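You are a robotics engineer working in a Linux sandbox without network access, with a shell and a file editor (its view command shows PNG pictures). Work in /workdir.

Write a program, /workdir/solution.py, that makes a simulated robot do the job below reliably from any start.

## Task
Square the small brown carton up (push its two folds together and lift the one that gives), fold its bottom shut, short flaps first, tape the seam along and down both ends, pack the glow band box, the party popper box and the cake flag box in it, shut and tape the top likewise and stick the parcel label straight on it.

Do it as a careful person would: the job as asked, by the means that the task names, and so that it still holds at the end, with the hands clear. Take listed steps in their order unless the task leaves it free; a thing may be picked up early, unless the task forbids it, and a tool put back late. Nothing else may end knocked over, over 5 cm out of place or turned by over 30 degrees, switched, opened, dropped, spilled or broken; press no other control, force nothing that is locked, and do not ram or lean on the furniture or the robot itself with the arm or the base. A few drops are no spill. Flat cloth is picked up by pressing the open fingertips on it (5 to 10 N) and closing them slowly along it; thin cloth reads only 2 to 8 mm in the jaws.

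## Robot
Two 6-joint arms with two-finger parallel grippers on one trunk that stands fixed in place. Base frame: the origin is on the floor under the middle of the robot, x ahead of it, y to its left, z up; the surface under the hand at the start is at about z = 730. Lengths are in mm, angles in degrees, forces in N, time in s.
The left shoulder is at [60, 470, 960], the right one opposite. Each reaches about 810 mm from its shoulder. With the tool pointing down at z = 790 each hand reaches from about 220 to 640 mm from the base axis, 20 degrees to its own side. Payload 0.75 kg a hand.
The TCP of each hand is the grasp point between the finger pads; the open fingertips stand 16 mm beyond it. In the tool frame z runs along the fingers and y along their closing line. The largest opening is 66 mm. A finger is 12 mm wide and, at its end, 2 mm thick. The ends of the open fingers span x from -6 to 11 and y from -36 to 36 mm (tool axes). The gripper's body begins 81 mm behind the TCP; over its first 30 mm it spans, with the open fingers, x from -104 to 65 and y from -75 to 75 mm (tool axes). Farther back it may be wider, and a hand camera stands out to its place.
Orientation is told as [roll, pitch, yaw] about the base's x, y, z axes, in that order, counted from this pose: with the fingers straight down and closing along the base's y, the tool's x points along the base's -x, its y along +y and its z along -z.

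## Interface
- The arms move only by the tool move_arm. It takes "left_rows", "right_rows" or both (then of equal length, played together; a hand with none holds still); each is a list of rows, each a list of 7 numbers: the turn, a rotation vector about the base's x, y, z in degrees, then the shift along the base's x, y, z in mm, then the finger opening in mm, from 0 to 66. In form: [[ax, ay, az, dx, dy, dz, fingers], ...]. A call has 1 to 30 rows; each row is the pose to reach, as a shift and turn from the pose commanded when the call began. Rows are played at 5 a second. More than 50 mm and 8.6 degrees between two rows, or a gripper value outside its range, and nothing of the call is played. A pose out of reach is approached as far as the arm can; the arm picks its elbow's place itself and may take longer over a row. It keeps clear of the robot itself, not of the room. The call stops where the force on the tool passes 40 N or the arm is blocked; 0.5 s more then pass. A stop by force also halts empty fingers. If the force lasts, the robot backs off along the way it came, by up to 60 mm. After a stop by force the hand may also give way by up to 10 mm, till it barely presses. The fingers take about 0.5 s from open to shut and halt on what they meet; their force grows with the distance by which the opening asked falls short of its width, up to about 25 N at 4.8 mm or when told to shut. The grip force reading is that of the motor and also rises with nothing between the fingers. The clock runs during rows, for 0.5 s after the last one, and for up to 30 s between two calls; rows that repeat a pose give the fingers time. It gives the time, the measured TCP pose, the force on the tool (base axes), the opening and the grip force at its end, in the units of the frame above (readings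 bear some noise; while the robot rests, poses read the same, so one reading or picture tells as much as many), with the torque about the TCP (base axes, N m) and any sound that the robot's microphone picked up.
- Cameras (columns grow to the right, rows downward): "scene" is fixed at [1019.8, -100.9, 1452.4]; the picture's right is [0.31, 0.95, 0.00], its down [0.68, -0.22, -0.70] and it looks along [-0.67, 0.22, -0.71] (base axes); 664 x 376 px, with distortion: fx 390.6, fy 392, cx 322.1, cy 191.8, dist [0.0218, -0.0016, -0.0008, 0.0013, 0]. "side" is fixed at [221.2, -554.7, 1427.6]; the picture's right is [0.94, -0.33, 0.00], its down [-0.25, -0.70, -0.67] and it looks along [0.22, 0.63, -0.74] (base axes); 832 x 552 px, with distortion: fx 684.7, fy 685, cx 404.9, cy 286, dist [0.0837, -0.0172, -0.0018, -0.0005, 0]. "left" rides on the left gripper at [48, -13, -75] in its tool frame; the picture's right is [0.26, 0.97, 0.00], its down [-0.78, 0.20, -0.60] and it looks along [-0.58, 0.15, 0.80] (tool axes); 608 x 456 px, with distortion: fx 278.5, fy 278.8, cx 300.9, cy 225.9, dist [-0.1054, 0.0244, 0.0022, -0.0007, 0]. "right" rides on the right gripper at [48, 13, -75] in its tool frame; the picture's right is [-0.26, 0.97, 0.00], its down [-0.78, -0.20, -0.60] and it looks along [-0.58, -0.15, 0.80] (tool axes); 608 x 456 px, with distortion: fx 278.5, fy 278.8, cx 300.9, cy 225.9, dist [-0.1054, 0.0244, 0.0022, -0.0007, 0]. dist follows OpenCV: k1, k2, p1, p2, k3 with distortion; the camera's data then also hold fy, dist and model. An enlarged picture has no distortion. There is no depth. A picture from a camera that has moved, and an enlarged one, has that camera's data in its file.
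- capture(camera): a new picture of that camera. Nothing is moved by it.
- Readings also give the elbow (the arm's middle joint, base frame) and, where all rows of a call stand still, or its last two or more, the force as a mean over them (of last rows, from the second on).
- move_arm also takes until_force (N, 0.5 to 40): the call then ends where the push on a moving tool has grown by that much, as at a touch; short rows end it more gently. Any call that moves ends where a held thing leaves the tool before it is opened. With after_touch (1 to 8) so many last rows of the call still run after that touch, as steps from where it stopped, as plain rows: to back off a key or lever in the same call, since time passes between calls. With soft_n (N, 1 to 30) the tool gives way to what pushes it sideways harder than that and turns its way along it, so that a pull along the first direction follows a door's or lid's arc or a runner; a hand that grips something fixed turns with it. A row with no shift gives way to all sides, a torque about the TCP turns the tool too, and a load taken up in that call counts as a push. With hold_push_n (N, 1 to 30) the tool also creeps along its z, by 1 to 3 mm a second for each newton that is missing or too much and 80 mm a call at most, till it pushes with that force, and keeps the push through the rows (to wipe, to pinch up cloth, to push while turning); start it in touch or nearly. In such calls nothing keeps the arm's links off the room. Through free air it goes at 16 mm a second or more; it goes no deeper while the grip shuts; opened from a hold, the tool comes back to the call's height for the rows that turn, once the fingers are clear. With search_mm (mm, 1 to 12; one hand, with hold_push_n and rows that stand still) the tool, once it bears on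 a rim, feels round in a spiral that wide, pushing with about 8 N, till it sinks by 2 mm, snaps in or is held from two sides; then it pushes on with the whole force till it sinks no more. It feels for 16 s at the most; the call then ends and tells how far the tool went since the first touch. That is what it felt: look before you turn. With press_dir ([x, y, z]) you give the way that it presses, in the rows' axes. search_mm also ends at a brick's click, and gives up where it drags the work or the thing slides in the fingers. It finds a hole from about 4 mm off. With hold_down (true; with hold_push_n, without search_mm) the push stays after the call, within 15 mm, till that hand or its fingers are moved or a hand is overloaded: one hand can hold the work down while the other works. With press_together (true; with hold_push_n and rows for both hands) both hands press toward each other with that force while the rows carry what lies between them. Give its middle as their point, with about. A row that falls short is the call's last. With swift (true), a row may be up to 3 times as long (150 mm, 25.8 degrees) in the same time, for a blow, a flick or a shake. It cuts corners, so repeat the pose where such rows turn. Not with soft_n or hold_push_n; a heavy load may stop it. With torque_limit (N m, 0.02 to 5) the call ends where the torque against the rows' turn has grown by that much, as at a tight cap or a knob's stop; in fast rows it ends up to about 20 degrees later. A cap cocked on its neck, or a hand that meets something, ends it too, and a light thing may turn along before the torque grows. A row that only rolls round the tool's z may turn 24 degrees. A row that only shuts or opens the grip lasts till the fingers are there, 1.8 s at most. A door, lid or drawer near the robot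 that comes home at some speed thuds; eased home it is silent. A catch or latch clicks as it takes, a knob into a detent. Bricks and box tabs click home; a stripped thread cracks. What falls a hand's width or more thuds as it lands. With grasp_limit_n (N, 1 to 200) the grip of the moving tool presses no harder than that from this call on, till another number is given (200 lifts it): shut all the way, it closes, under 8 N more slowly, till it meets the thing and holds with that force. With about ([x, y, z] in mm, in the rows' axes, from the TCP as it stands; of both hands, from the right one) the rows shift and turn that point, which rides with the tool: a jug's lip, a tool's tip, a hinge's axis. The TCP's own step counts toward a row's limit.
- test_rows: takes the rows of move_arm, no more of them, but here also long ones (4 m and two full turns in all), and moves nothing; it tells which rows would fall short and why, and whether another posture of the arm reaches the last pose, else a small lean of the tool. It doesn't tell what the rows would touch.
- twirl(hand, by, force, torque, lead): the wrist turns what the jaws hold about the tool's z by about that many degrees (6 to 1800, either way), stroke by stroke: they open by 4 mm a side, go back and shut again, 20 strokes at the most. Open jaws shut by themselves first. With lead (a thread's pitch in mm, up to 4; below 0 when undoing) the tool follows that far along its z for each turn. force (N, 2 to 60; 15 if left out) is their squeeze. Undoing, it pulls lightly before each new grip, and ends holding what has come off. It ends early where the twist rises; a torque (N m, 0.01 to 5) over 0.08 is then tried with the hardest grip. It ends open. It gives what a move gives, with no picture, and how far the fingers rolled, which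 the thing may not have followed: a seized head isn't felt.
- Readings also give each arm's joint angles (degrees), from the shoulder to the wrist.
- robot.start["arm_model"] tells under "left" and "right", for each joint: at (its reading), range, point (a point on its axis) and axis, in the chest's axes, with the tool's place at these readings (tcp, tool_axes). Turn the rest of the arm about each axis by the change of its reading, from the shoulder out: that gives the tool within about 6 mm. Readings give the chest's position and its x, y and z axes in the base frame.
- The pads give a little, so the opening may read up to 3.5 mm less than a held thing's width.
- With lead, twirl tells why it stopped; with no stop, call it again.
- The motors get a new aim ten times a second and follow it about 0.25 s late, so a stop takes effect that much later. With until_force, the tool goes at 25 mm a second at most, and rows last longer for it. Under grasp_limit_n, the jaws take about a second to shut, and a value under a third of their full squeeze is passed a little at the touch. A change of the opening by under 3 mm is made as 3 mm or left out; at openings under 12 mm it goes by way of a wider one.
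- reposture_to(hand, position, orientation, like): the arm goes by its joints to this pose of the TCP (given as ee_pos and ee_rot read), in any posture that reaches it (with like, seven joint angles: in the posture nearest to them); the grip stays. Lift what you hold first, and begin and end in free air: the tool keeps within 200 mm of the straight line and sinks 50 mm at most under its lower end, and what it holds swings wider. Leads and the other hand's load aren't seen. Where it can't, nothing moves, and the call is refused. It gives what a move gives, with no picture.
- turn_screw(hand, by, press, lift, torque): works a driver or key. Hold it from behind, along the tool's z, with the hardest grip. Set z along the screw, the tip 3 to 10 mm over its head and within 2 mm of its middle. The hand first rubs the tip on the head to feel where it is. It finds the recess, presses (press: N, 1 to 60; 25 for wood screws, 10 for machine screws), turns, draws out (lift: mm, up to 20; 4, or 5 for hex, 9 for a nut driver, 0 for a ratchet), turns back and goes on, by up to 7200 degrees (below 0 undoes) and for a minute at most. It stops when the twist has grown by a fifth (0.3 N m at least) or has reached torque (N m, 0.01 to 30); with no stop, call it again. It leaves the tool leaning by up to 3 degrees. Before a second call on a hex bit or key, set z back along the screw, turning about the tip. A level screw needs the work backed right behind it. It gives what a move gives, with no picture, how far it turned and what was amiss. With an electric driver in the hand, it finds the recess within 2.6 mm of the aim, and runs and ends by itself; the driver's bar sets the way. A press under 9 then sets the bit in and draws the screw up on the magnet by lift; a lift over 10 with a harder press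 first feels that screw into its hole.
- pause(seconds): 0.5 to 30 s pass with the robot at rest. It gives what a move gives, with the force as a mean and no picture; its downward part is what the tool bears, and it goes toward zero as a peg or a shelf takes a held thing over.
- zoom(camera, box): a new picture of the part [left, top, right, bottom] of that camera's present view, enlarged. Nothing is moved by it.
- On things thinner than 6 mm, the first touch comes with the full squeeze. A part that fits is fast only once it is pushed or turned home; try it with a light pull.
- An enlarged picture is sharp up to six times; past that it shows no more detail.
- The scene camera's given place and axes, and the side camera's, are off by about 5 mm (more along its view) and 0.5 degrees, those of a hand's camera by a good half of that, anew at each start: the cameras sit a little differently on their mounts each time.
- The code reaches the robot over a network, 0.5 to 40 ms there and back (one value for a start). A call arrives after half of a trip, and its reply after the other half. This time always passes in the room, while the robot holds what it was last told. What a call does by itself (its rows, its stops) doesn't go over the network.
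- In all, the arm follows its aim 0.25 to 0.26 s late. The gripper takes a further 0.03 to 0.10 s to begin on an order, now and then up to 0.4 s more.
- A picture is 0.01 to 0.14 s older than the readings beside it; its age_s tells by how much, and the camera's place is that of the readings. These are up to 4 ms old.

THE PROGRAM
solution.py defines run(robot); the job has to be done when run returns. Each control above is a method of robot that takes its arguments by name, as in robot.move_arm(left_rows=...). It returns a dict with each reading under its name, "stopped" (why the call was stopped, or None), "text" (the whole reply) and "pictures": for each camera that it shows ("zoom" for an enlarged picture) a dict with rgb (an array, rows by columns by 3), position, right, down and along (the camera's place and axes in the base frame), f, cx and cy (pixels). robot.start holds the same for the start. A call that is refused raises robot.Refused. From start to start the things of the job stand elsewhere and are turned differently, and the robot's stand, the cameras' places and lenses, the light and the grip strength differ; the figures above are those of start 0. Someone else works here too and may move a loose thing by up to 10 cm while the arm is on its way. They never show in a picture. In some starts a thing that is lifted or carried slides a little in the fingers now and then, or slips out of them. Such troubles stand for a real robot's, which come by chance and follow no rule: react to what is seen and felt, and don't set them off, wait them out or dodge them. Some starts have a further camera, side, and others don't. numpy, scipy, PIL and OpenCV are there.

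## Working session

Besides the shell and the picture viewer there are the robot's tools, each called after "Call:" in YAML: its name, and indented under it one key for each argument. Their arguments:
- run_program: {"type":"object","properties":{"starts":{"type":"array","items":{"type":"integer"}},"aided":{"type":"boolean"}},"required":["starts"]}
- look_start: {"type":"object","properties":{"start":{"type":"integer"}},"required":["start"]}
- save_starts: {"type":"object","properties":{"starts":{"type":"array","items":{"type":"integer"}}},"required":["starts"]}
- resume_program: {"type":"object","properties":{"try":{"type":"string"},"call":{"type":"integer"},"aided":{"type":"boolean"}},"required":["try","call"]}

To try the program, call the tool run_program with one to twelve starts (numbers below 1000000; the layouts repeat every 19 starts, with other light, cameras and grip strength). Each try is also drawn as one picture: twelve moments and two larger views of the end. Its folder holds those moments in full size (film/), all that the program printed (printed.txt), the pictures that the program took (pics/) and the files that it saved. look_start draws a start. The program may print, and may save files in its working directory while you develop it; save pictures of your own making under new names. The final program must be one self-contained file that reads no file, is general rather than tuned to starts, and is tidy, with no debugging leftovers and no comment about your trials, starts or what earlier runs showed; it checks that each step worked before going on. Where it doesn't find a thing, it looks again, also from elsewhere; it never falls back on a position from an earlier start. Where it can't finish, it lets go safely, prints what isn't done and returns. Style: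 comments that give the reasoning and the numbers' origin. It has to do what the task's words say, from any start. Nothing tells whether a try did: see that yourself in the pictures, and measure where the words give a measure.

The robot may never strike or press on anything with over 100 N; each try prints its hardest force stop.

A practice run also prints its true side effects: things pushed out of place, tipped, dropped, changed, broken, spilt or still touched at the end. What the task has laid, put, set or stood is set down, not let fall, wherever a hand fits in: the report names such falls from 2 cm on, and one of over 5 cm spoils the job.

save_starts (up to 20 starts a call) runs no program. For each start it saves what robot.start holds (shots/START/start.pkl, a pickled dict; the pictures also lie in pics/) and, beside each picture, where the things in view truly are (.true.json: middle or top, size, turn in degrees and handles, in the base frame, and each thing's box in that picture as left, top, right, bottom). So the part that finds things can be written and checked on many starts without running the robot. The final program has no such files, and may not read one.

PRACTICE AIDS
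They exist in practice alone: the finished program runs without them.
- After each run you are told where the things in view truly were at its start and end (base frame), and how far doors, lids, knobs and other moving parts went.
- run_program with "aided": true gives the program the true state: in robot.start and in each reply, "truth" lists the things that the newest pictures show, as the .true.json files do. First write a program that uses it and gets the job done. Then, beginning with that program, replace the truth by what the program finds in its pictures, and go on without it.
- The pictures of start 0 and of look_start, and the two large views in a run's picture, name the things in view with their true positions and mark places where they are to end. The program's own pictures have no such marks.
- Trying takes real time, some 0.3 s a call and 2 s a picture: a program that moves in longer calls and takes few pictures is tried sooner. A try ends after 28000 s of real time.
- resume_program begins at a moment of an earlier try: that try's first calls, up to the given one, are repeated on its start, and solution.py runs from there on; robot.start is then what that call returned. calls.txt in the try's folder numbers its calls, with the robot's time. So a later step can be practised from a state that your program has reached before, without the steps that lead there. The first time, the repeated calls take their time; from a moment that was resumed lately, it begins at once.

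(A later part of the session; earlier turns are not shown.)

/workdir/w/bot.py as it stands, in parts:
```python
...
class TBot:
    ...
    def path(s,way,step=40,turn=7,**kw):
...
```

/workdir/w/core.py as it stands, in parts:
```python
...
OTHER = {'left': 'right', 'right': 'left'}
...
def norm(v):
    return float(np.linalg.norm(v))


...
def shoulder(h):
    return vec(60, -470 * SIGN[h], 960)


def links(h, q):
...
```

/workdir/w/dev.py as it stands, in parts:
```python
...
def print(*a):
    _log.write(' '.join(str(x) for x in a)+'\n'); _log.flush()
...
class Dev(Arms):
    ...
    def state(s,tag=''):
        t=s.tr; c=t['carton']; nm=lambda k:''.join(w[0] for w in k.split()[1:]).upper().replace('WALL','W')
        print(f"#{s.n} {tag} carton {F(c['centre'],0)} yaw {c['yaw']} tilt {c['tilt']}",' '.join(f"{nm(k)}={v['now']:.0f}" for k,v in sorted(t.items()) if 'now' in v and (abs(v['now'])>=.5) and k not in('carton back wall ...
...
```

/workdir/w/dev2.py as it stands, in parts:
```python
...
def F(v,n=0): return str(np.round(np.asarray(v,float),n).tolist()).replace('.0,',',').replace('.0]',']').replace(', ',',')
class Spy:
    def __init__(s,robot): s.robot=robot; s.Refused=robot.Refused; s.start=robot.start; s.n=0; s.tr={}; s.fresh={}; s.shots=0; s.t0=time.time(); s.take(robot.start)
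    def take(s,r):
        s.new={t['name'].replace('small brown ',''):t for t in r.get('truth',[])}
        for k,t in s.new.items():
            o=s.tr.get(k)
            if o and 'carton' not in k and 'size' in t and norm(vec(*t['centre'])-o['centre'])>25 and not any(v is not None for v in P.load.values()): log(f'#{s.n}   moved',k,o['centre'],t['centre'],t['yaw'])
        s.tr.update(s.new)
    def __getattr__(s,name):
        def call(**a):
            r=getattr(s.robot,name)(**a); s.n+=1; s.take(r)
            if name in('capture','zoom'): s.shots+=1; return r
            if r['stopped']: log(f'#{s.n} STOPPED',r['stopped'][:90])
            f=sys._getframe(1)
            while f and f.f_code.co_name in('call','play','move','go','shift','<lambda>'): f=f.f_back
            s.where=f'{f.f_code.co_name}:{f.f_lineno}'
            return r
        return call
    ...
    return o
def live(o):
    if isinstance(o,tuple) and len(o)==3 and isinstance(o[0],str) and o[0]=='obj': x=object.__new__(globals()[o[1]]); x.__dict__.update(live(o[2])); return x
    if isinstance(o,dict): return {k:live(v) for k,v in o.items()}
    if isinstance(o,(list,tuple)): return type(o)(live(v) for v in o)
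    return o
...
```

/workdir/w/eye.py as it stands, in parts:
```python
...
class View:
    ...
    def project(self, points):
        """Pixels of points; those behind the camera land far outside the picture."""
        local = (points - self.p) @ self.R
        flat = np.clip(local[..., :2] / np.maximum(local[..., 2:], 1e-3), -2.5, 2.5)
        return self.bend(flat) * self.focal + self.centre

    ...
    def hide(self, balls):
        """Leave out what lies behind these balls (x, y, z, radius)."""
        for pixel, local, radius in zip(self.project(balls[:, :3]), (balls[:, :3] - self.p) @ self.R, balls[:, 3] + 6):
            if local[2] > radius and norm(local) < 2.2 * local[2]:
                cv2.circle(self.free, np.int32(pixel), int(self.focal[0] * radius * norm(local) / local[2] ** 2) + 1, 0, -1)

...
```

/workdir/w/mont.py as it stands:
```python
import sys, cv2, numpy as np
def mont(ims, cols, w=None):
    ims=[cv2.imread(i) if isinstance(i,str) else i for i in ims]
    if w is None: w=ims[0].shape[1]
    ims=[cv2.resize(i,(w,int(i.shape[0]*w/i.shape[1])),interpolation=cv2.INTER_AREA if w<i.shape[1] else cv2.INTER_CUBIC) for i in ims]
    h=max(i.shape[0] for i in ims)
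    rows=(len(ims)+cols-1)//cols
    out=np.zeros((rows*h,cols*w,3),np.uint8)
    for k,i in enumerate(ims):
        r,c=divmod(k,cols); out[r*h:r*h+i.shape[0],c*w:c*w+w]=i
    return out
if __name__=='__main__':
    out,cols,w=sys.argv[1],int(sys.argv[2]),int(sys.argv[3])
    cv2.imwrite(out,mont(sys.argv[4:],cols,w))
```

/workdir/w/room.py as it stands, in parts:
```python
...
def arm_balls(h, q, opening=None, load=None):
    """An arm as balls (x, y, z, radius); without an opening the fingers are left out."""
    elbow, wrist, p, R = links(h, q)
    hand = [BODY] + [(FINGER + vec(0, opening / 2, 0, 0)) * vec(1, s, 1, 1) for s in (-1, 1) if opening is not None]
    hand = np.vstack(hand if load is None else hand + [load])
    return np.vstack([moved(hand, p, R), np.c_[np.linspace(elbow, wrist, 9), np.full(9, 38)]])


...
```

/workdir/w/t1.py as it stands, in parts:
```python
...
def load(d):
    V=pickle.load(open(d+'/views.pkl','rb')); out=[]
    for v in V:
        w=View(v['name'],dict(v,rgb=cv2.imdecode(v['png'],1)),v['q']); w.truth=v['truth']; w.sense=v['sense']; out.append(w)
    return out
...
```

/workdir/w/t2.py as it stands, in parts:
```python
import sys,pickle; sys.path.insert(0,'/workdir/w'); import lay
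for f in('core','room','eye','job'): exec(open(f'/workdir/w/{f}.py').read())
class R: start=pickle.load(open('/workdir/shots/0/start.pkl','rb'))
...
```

```bash
cd /workdir; for s in 19 24 26 29; do echo "--- $s"; tail -n +2 runs/079_start$s/log.txt | cut -c1-150; done; grep -hE "pinch_folds|push_open" runs/079_start29/trace.txt | sed 's/[a-z_]*://; s/ w=[0-9.]*//g' | cut -c1-140 | head -24
```

```text
--- 19
== 1 squaring the carton at call 45, 152s
#49 carton true [388.1,10] az 69.0 sh 2 [0,0,0,0] | expected [388.1,10] az 69.0 sh 2 [0,0,0,0]
#57 carton true [375.2,39.5] az 84.0 sh 2 [0,0,0,0] | expected [372,40] az 84.0 sh 2 [0,0,0,0]
#74 carton true [372.9,4.9] az 85.0 sh 80 [0,0,0,0] | expected [370.5,-5.3] az 84.0 sh 88 [0,0,0,0]
== 2 standing it bottom up at call 74, 253s
#92 carton true [333.8,1.9] az 82.0 sh 89 [-0,0,-0,0] | expected [335,0] az 81.0 sh 90 [0,0,0,0]
== 3 folding the short bottom flaps at call 92, 303s
#102 carton true [332.5,5.1] az 82.0 sh 88 [69,0,67,0] | expected [333.8,1.9] az 82.0 sh 89 [62,0,62,0]
== 4 shutting the bottom at call 102, 333s
#116 carton true [355.5,1] az 82.0 sh 87 [89,0,86,58] | expected [332.5,5.1] az 82.0 sh 88 [88,0,86,60]
#134 carton true [352.9,3.7] az 84.0 sh 88 [90,90,90,90] | expected [355.5,1] az 82.0 sh 87 [90,90,90,90]
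== 5 taping the bottom at call 134, 435s
#137 tape gun true None | expected [454,-370,768] yaw -5.0
#141 tape gun true None | expected [454,-370,768] yaw -5.0
#145 tape gun true None | expected [454,-370,768] yaw -5.0
FAILED #145 Trouble('the tape gun is not to be seen') ['tape_half:1282', 'take_gun:1239', 'see:850']
--- 24
== 1 squaring the carton at call 45, 142s
#49 carton true [336.4,11.6] az 105.0 sh 2 [0,0,0,0] | expected [336.4,11.6] az 105.0 sh 2 [0,0,0,0]
#57 carton true [388.1,31] az 69.0 sh 2 [0,0,0,0] | expected [388,30] az 69.0 sh 2 [0,0,0,0]
#74 carton true [371.7,2.3] az 69.0 sh 83 [0,0,0,0] | expected [379.2,7.6] az 69.0 sh 88 [0,0,0,0]
== 2 standing it bottom up at call 74, 247s
#92 carton true [339.8,-0] az 80.0 sh 91 [-0,0,-0,1] | expected [335,0] az 81.0 sh 90 [0,0,0,0]
== 3 folding the short bottom flaps at call 92, 299s
#102 carton true [339.2,0.7] az 80.0 sh 88 [69,0,68,1] | expected [339.8,-0] az 80.0 sh 91 [62,0,62,1]
== 4 shutting the bottom at call 102, 328s
#116 carton true [376.9,-5.7] az 80.0 sh 87 [89,0,86,55] | expected [339.2,0.7] az 80.0 sh 88 [88,0,86,60]
#134 carton true [376.2,-2.1] az 81.0 sh 88 [90,90,90,90] | expected [376.9,-5.7] az 80.0 sh 87 [90,90,90,90]
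== 5 taping the bottom at call 134, 431s
#137 tape gun true None | expected [391,-347,768] yaw 1.0
#141 tape gun true None | expected [391,-347,768] yaw 1.0
#145 tape gun true None | expected [391,-347,768] yaw 1.0
FAILED #145 Trouble('the tape gun is not to be seen') ['tape_half:1282', 'take_gun:1239', 'see:850']
--- 26
== 1 squaring the carton at call 45, 146s
#49 carton true [380,30] az 90.0 sh 2 [0,0,0,0] | expected [380,30] az 90.0 sh 2 [0,0,0,0]
#57 carton true [346.4,35.1] az 88.0 sh 2 [0,0,0,0] | expected [340,35] az 87.0 sh 2 [0,0,0,0]
#74 carton true [343.4,-22.7] az 87.0 sh 82 [0,0,0,0] | expected [344.8,-9.9] az 88.0 sh 88 [0,0,0,0]
== 2 standing it bottom up at call 74, 242s
#92 carton true [334.7,-0.9] az 82.0 sh 88 [0,0,0,0] | expected [335,0] az 81.0 sh 90 [0,0,0,0]
== 3 folding the short bottom flaps at call 92, 292s
#102 carton true [334.5,-1.9] az 82.0 sh 88 [67,0,64,0] | expected [334.7,-0.9] az 82.0 sh 88 [62,0,62,0]
== 4 shutting the bottom at call 102, 323s
#116 carton true [357.5,-5] az 82.0 sh 87 [89,0,87,62] | expected [334.5,-1.9] az 82.0 sh 88 [88,0,86,60]
#134 carton true [354.7,-5.5] az 83.0 sh 88 [90,90,90,90] | expected [357.5,-5] az 82.0 sh 87 [90,90,90,90]
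== 5 taping the bottom at call 134, 425s
#137 tape gun true None | expected [408,-345,768] yaw 0.0
#141 tape gun true None | expected [408,-345,768] yaw 0.0
#145 tape gun true None | expected [408,-345,768] yaw 0.0
FAILED #145 Trouble('the tape gun is not to be seen') ['tape_half:1282', 'take_gun:1239', 'see:850']
--- 29
== 1 squaring the carton at call 45, 154s
#49 carton true [331.4,-14.3] az 78.0 sh 2 [0,0,0,0] | expected [331.4,-14.3] az 78.0 sh 2 [0,0,0,0]
#57 carton true [389.1,4.3] az 104.0 sh 2 [0,0,0,0] | expected [396,10] az 108.0 sh 2 [0,0,0,0]
#65 carton true [396.9,7.3] az 107.0 sh 2 [0,0,0,0] | expected [396,10] az 108.0 sh 2 [0,0,0,0]
#73 carton true [399.2,8.7] az 108.0 sh 2 [0,0,0,0] | expected [396,10] az 108.0 sh 2 [0,0,0,0]
#96 carton true [408.7,-27.9] az 107.0 sh 83 [0,0,0,0] | expected [406.9,-15.1] az 108.0 sh 88 [0,0,0,0]
== 2 standing it bottom up at call 96, 311s
#114 carton true [329.9,2.7] az 83.0 sh 88 [-0,0,0,0] | expected [335,0] az 81.0 sh 90 [0,0,0,0]
== 3 folding the short bottom flaps at call 114, 366s
#124 carton true [330.6,2.7] az 82.0 sh 88 [67,0,64,0] | expected [329.9,2.7] az 83.0 sh 88 [62,0,62,0]
== 4 shutting the bottom at call 124, 398s
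#138 carton true [358.6,-1] az 82.0 sh 88 [88,0,86,54] | expected [330.6,2.7] az 82.0 sh 88 [88,0,86,60]
#156 carton true [357.7,-1.9] az 82.0 sh 88 [90,90,90,90] | expected [358.6,-1] az 82.0 sh 88 [90,90,90,90]
== 5 taping the bottom at call 156, 503s
#159 tape gun true None | expected [347,-389,768] yaw -11.0
#163 tape gun true None | expected [347,-389,768] yaw -11.0
#167 tape gun true None | expected [347,-389,768] yaw -11.0
FAILED #167 Trouble('the tape gun is not to be seen') ['tape_half:1282', 'take_gun:1239', 'see:850']
#75 1039 l p=[339,200,747] e=[2.4,-1.5,3.1] F=[-7,10,14] r p=[463,-183,747] e=[1.4,0.9,2.7] F=[-8,-7,10] 
#76 1043 l p=[339,200,747] e=[1.6,0.5,1] F=[-10,12,13] r p=[459,-170,748] e=[3.3,-4.1,-0.9] F=[-8,-7,3] 
#77 1045 l p=[340,199,747] e=[2.6,0.4,1.3] F=[-3,11,-1] r p=[456,-171,748] e=[-1.1,-0.2,-0.7] F=[15,-7,-6] 
#78 1043 l p=[340,201,747] e=[2.5,1.7,1] F=[3,0,10] r p=[458,-170,750] e=[1.6,-2.2,-0.3] F=[-8,-7,4] 
#79 1045 l p=[340,199,747] e=[3,0.3,1.3] F=[-4,14,0] r p=[459,-170,752] e=[1.2,0.5,1.4] F=[2,-15,-4] 
#80 1043 l p=[340,200,747] e=[2.3,1.4,0.8] F=[2,-1,8] r p=[459,-170,748] e=[2.2,-2.8,-1.3] F=[-9,-8,3] 
#81 1045 l p=[339,199,747] e=[1.9,0.4,1.1] F=[-5,14,0] r p=[456,-171,749] e=[-1,-0.2,-0.3] F=[3,-13,-4] 
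#82 1043 l p=[338,199,747] e=[1,0.2,0.7] F=[2,-2,10] r p=[459,-171,750] e=[2.2,-3,-0.7] F=[-6,-7,4] 
#83 1045 l p=[339,199,747] e=[2.1,0.2,1.2] F=[-6,13,0] r p=[457,-170,751] e=[-0.2,0.8,1] F=[9,-11,-6] 
#84 1050 l p=[340,199,748] e=[3,-0.3,1.6] F=[-6,15,-2] r p=[456,-169,770] e=[-1,0.2,-1.5] F=[13,-11,-6] 
#85 1067 l p=[343,192,748] e=[3.5,0.1,-0.3] F=[-12,21,4] r p=[456,-171,794] e=[-1,-0.6,-0.7] F=[15,-8,-2] 
#86 1067 l p=[355,154,747] e=[2.9,0.3,-0.9] F=[-10,16,4] r p=[459,-179,849] e=[-0.5,-1.7,-0.4] F=[-0,-7,-1] 
#87 1067 l p=[365,120,747] e=[1.3,2.1,-0.3] F=[-4,7,8] r p=[455,-163,886] e=[-0.8,1.6,2.3] F=[1,-4,-2] 
#88 1067 l p=[368,113,746] e=[2.6,0.7,0.3] F=[1,3,4] r p=[439,-120,897] e=[-3.4,3.5,4.3] F=[-6,-7,8] 
#89 1069 r p=[434,-97,895] e=[2.9,-7.7,6.7] F=[-13,-19,22] 
#90 1070 l p=[348,166,920] e=[0.2,-0.1,-0.2] F=[-0,0,-6] 
#91 1071 r p=[413,-25,856] e=[4.7,-6,4.7] F=[-8,-16,11] 
#92 1072 r p=[449,-149,950] e=[-1.4,-0.1,-0.2] F=[-0,0,-6] 
```

```bash
cd /workdir; ls runs/079_start19/pics/*.png | tail -12 > /tmp/l; python3 w/mont.py w/m1.png 4 400 $(cat /tmp/l); python3 - <<'E'
import pickle
d=pickle.load(open('/workdir/runs/079_start19/state.pkl','rb'))
for s in d['shots'][-4:]: print(s['index'],s['name'],[k for k in s['truth'] if 'carton' not in k])
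E
```

```text
40 right ['glow band box', 'party popper box', 'cake flag box', 'parcel label']
41 right ['glow band box', 'party popper box', 'cake flag box', 'parcel label']
42 right ['glow band box', 'party popper box', 'cake flag box', 'parcel label']
43 right ['glow band box', 'party popper box', 'cake flag box', 'parcel label']
```

View /workdir/w/m1.png

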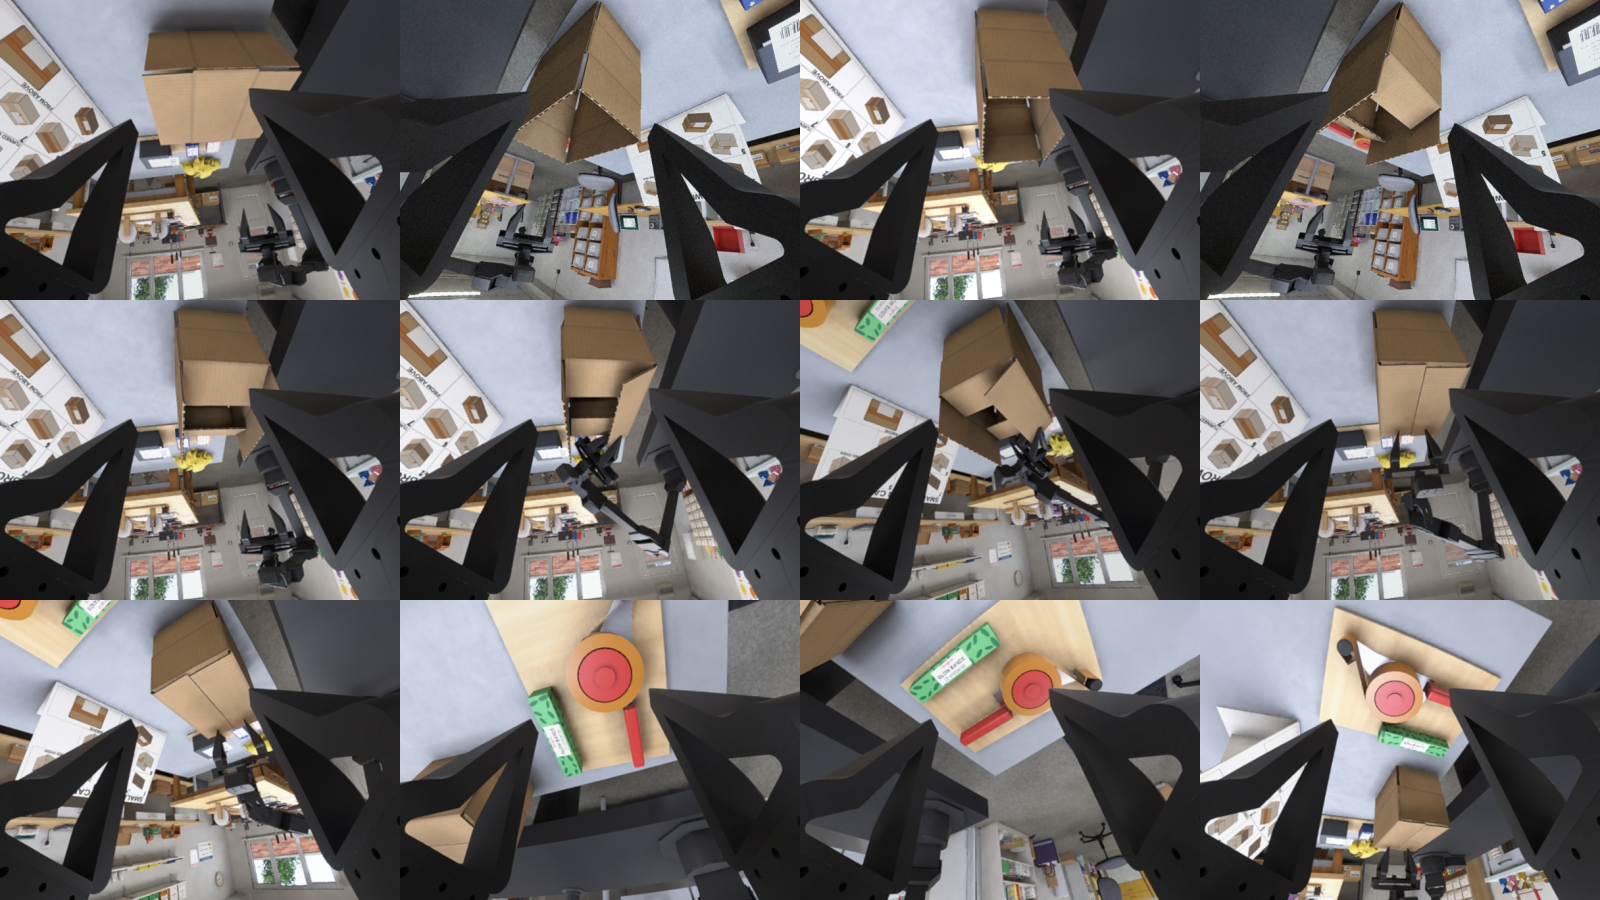

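```bash
cd /workdir; python3 - <<'E'
import pickle
d=pickle.load(open('/workdir/runs/079_start19/state.pkl','rb'))
for s in d['shots'][::3]: print(s['index'],s['name'],len(s['truth']),[k for k in s['truth'] if 'carton' not in k])
print(list(d['shots'][-1]['truth']))
E
grep -n "truth" w/bot.py w/dev.py w/gl.py w/e2[5-9].py w/e3*.py | head -12 | cut -c1-220
```

```text
1 left 12 ['glow band box', 'party popper box', 'cake flag box', 'parcel label', 'red tape gun', 'yellow birthday t-shirt', 'tape gun board', 'order board', 'label feeder']
4 right 16 ['glow band box', 'party popper box', 'cake flag box', 'parcel label', 'red tape gun', 'tape gun board', 'label feeder', 'order board', 'yellow birthday t-shirt']
7 left 16 ['glow band box', 'party popper box', 'cake flag box', 'parcel label']
10 right 16 ['glow band box', 'party popper box', 'cake flag box', 'parcel label', 'red tape gun']
13 left 16 ['glow band box', 'party popper box', 'cake flag box', 'parcel label', 'red tape gun']
16 right 16 ['glow band box', 'party popper box', 'cake flag box', 'parcel label']
19 left 16 ['glow band box', 'party popper box', 'cake flag box', 'parcel label']
22 right 16 ['glow band box', 'party popper box', 'cake flag box', 'parcel label', 'red tape gun', 'tape gun board']
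25 left 16 ['glow band box', 'party popper box', 'cake flag box', 'parcel label', 'tape gun board']
28 right 16 ['glow band box', 'party popper box', 'cake flag box', 'parcel label', 'red tape gun', 'tape gun board', 'order board']
31 left 16 ['glow band box', 'party popper box', 'cake flag box', 'parcel label', 'red tape gun']
34 right 16 ['glow band box', 'party popper box', 'cake flag box', 'parcel label', 'red tape gun']
37 right 16 ['glow band box', 'party popper box', 'cake flag box', 'parcel label']
40 right 16 ['glow band box', 'party popper box', 'cake flag box', 'parcel label']
43 right 16 ['glow band box', 'party popper box', 'cake flag box', 'parcel label']
['carton', 'glow band box', 'carton inside', 'party popper box', 'cake flag box', 'parcel label', 'carton left bottom flap', 'carton left wall', 'carton front bottom flap', 'carton back bottom flap', 'carton back wall', 'carton right bottom flap', 'carton left top flap', 'carton front top flap', 'carton back top flap', 'carton right wall']
w/bot.py:21:        for t in r.get('truth',[]): s.tr[t['name'].replace('small brown ','')]=t
w/dev.py:27:        for t in r.get('truth',[]): s.tr[t['name'].replace('small brown ','')]=t
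```

```bash
cd /workdir; ls runs/079_start24/pics | sed -n '1,8p;53,58p' | tr '\n' ' '; f() { ls runs/079_start$1/pics/*.png | sed -n "$2p"; }; python3 w/mont.py w/m1.png 3 608 $(f 24 27) $(f 24 30) $(f 26 31) $(f 26 34) $(f 29 46) $(f 26 42)
```

```text
000_left.json 000_left.png 000_right.json 000_right.png 000_scene.json 000_scene.png 000_side.json 000_side.png 044_left.json 044_left.png 045_right.json 045_right.png 048_left.json 048_left.png 
```

View /workdir/w/m1.png

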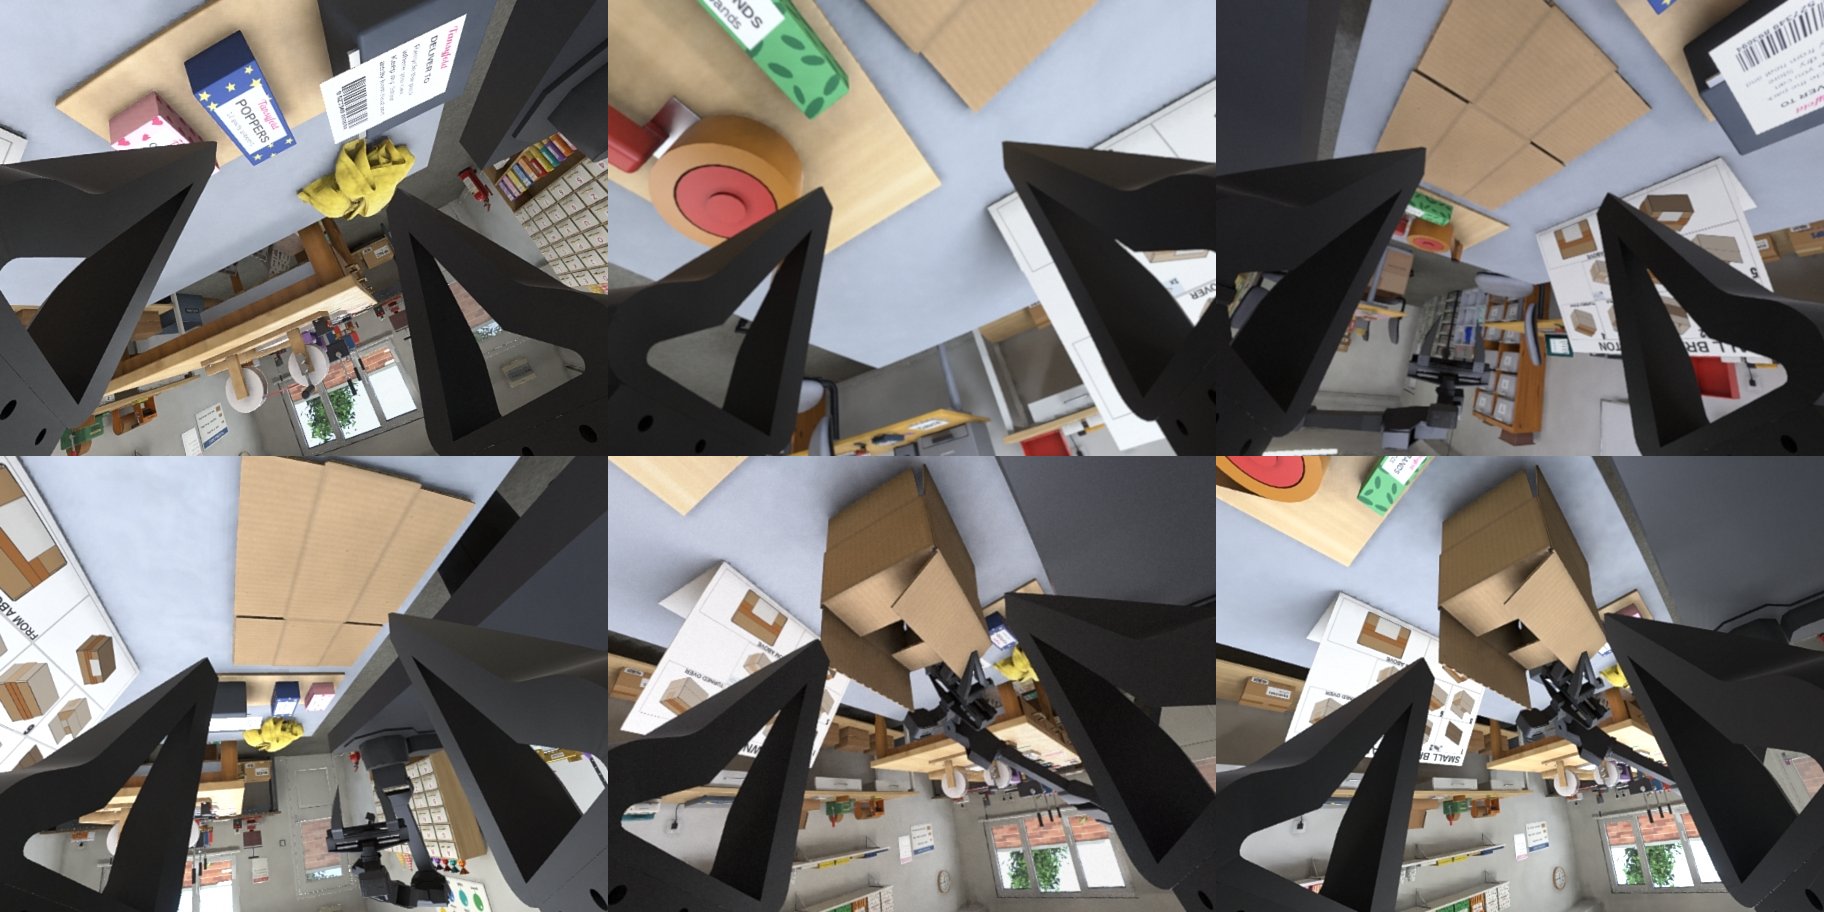

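```bash
cd /workdir; cat > w/vz.py <<'E'
"""offline vision tools"""
import pickle,glob,time,sys,os
for f in('core','room','eye','find','job'):
    if os.path.exists(f'/workdir/w/{f}.py'): exec(compile(open(f'/workdir/w/{f}.py').read(),f+'.py','exec'))
_s=open('/workdir/w/dev2.py').read(); exec(_s[_s.index('def F('):_s.index('class Spy')]); exec(_s[_s.index('def live('):_s.index('REAL=')])
np.set_printoptions(precision=2,suppress=True,linewidth=170)
class Run:
    def __init__(s,d):
        s.d=d if os.path.exists(d) else glob.glob(f'/workdir/runs/{d}')[0]; D=pickle.load(open(s.d+'/state.pkl','rb')); s.D=D; s.name=os.path.basename(s.d)
        s.fits=live(D['fits']); s.shots={x['index']:x for x in live(D['shots'])}
        s.pics=[p for p in sorted(glob.glob(s.d+'/pics/*.png'),key=lambda p:int(os.path.basename(p).split('_')[0])) if not os.path.basename(p).startswith('000')]
    def view(s,i):
        v=object.__new__(View); v.__dict__.update(s.shots[i]); v.free=cv2.imdecode(v.free,0); v.rgb=cv2.imread(s.pics[i-1])[...,::-1].copy(); v.maps={}
        assert v.name in s.pics[i-1]
        if v.state['step']==0 and i<=26:
            E=s.D['states'][1][2]['offset']; o=OTHER[v.name]; q=v.readings[o]+E[o]
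            v.hide(arm_balls(o,q,66)); v.hide(np.c_[np.linspace(shoulder(o),links(o,q)[0],9),np.full(9,45)])
        return v
    def views(s,f): return [s.view(i) for i in f['views']]
def runs(pat): return [Run(d) for d in sorted(glob.glob(f'/workdir/runs/{pat}')) if os.path.exists(d+'/state.pkl')]
def show(ims,cols,w=None,out='m1'):
    if w: ims=[cv2.resize(i,(w,int(i.shape[0]*w/i.shape[1])),interpolation=cv2.INTER_AREA if w<i.shape[1] else cv2.INTER_CUBIC) for i in ims]
    ims=[i if i.ndim==3 else np.dstack([i]*3) for i in ims]; H=max(i.shape[0] for i in ims); W=max(i.shape[1] for i in ims)
    ims=[np.pad(np.clip(i,0,255).astype(np.uint8),((0,H-i.shape[0]),(0,W-i.shape[1]),(0,0))) for i in ims]; ims+=[ims[0]*0]*(-len(ims)%cols)
    cv2.imwrite(f'/workdir/w/{out}.png',np.vstack([np.hstack(ims[k:k+cols]) for k in range(0,len(ims),cols)])[...,::-1])
E
cat > w/t3.py <<'E'
exec(open('/workdir/w/vz.py').read())
xs,ys=np.meshgrid(np.arange(800,150,-2.),np.arange(760,-700,-2.),indexing='ij'); ims=[]
for r in runs('079*')[1:]+runs('078*22'):
    V=r.views(r.fits[0]); L=[]; M=[]
    for v in V:
        P=np.dstack([xs,ys,np.full_like(xs,735)]); px=v.project(P).astype(np.float32); d=np.linalg.norm(P-v.p,axis=2)
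        M.append(cv2.remap(v.free,px[...,0],px[...,1],0)*((v.p[2]-735)/d>.4)); L.append(cv2.remap(v.rgb,px[...,0],px[...,1],1))
    L=np.array(L,np.float32); M=np.array(M)>0; L[~M]=np.nan
    import warnings; warnings.simplefilter('ignore'); ims.append(np.nan_to_num(np.nanmedian(L,0)))
ims.append(np.clip(M.sum(0)*25,0,255)); show(ims,2)
E
python3 w/t3.py
```

```text
(no output)
```

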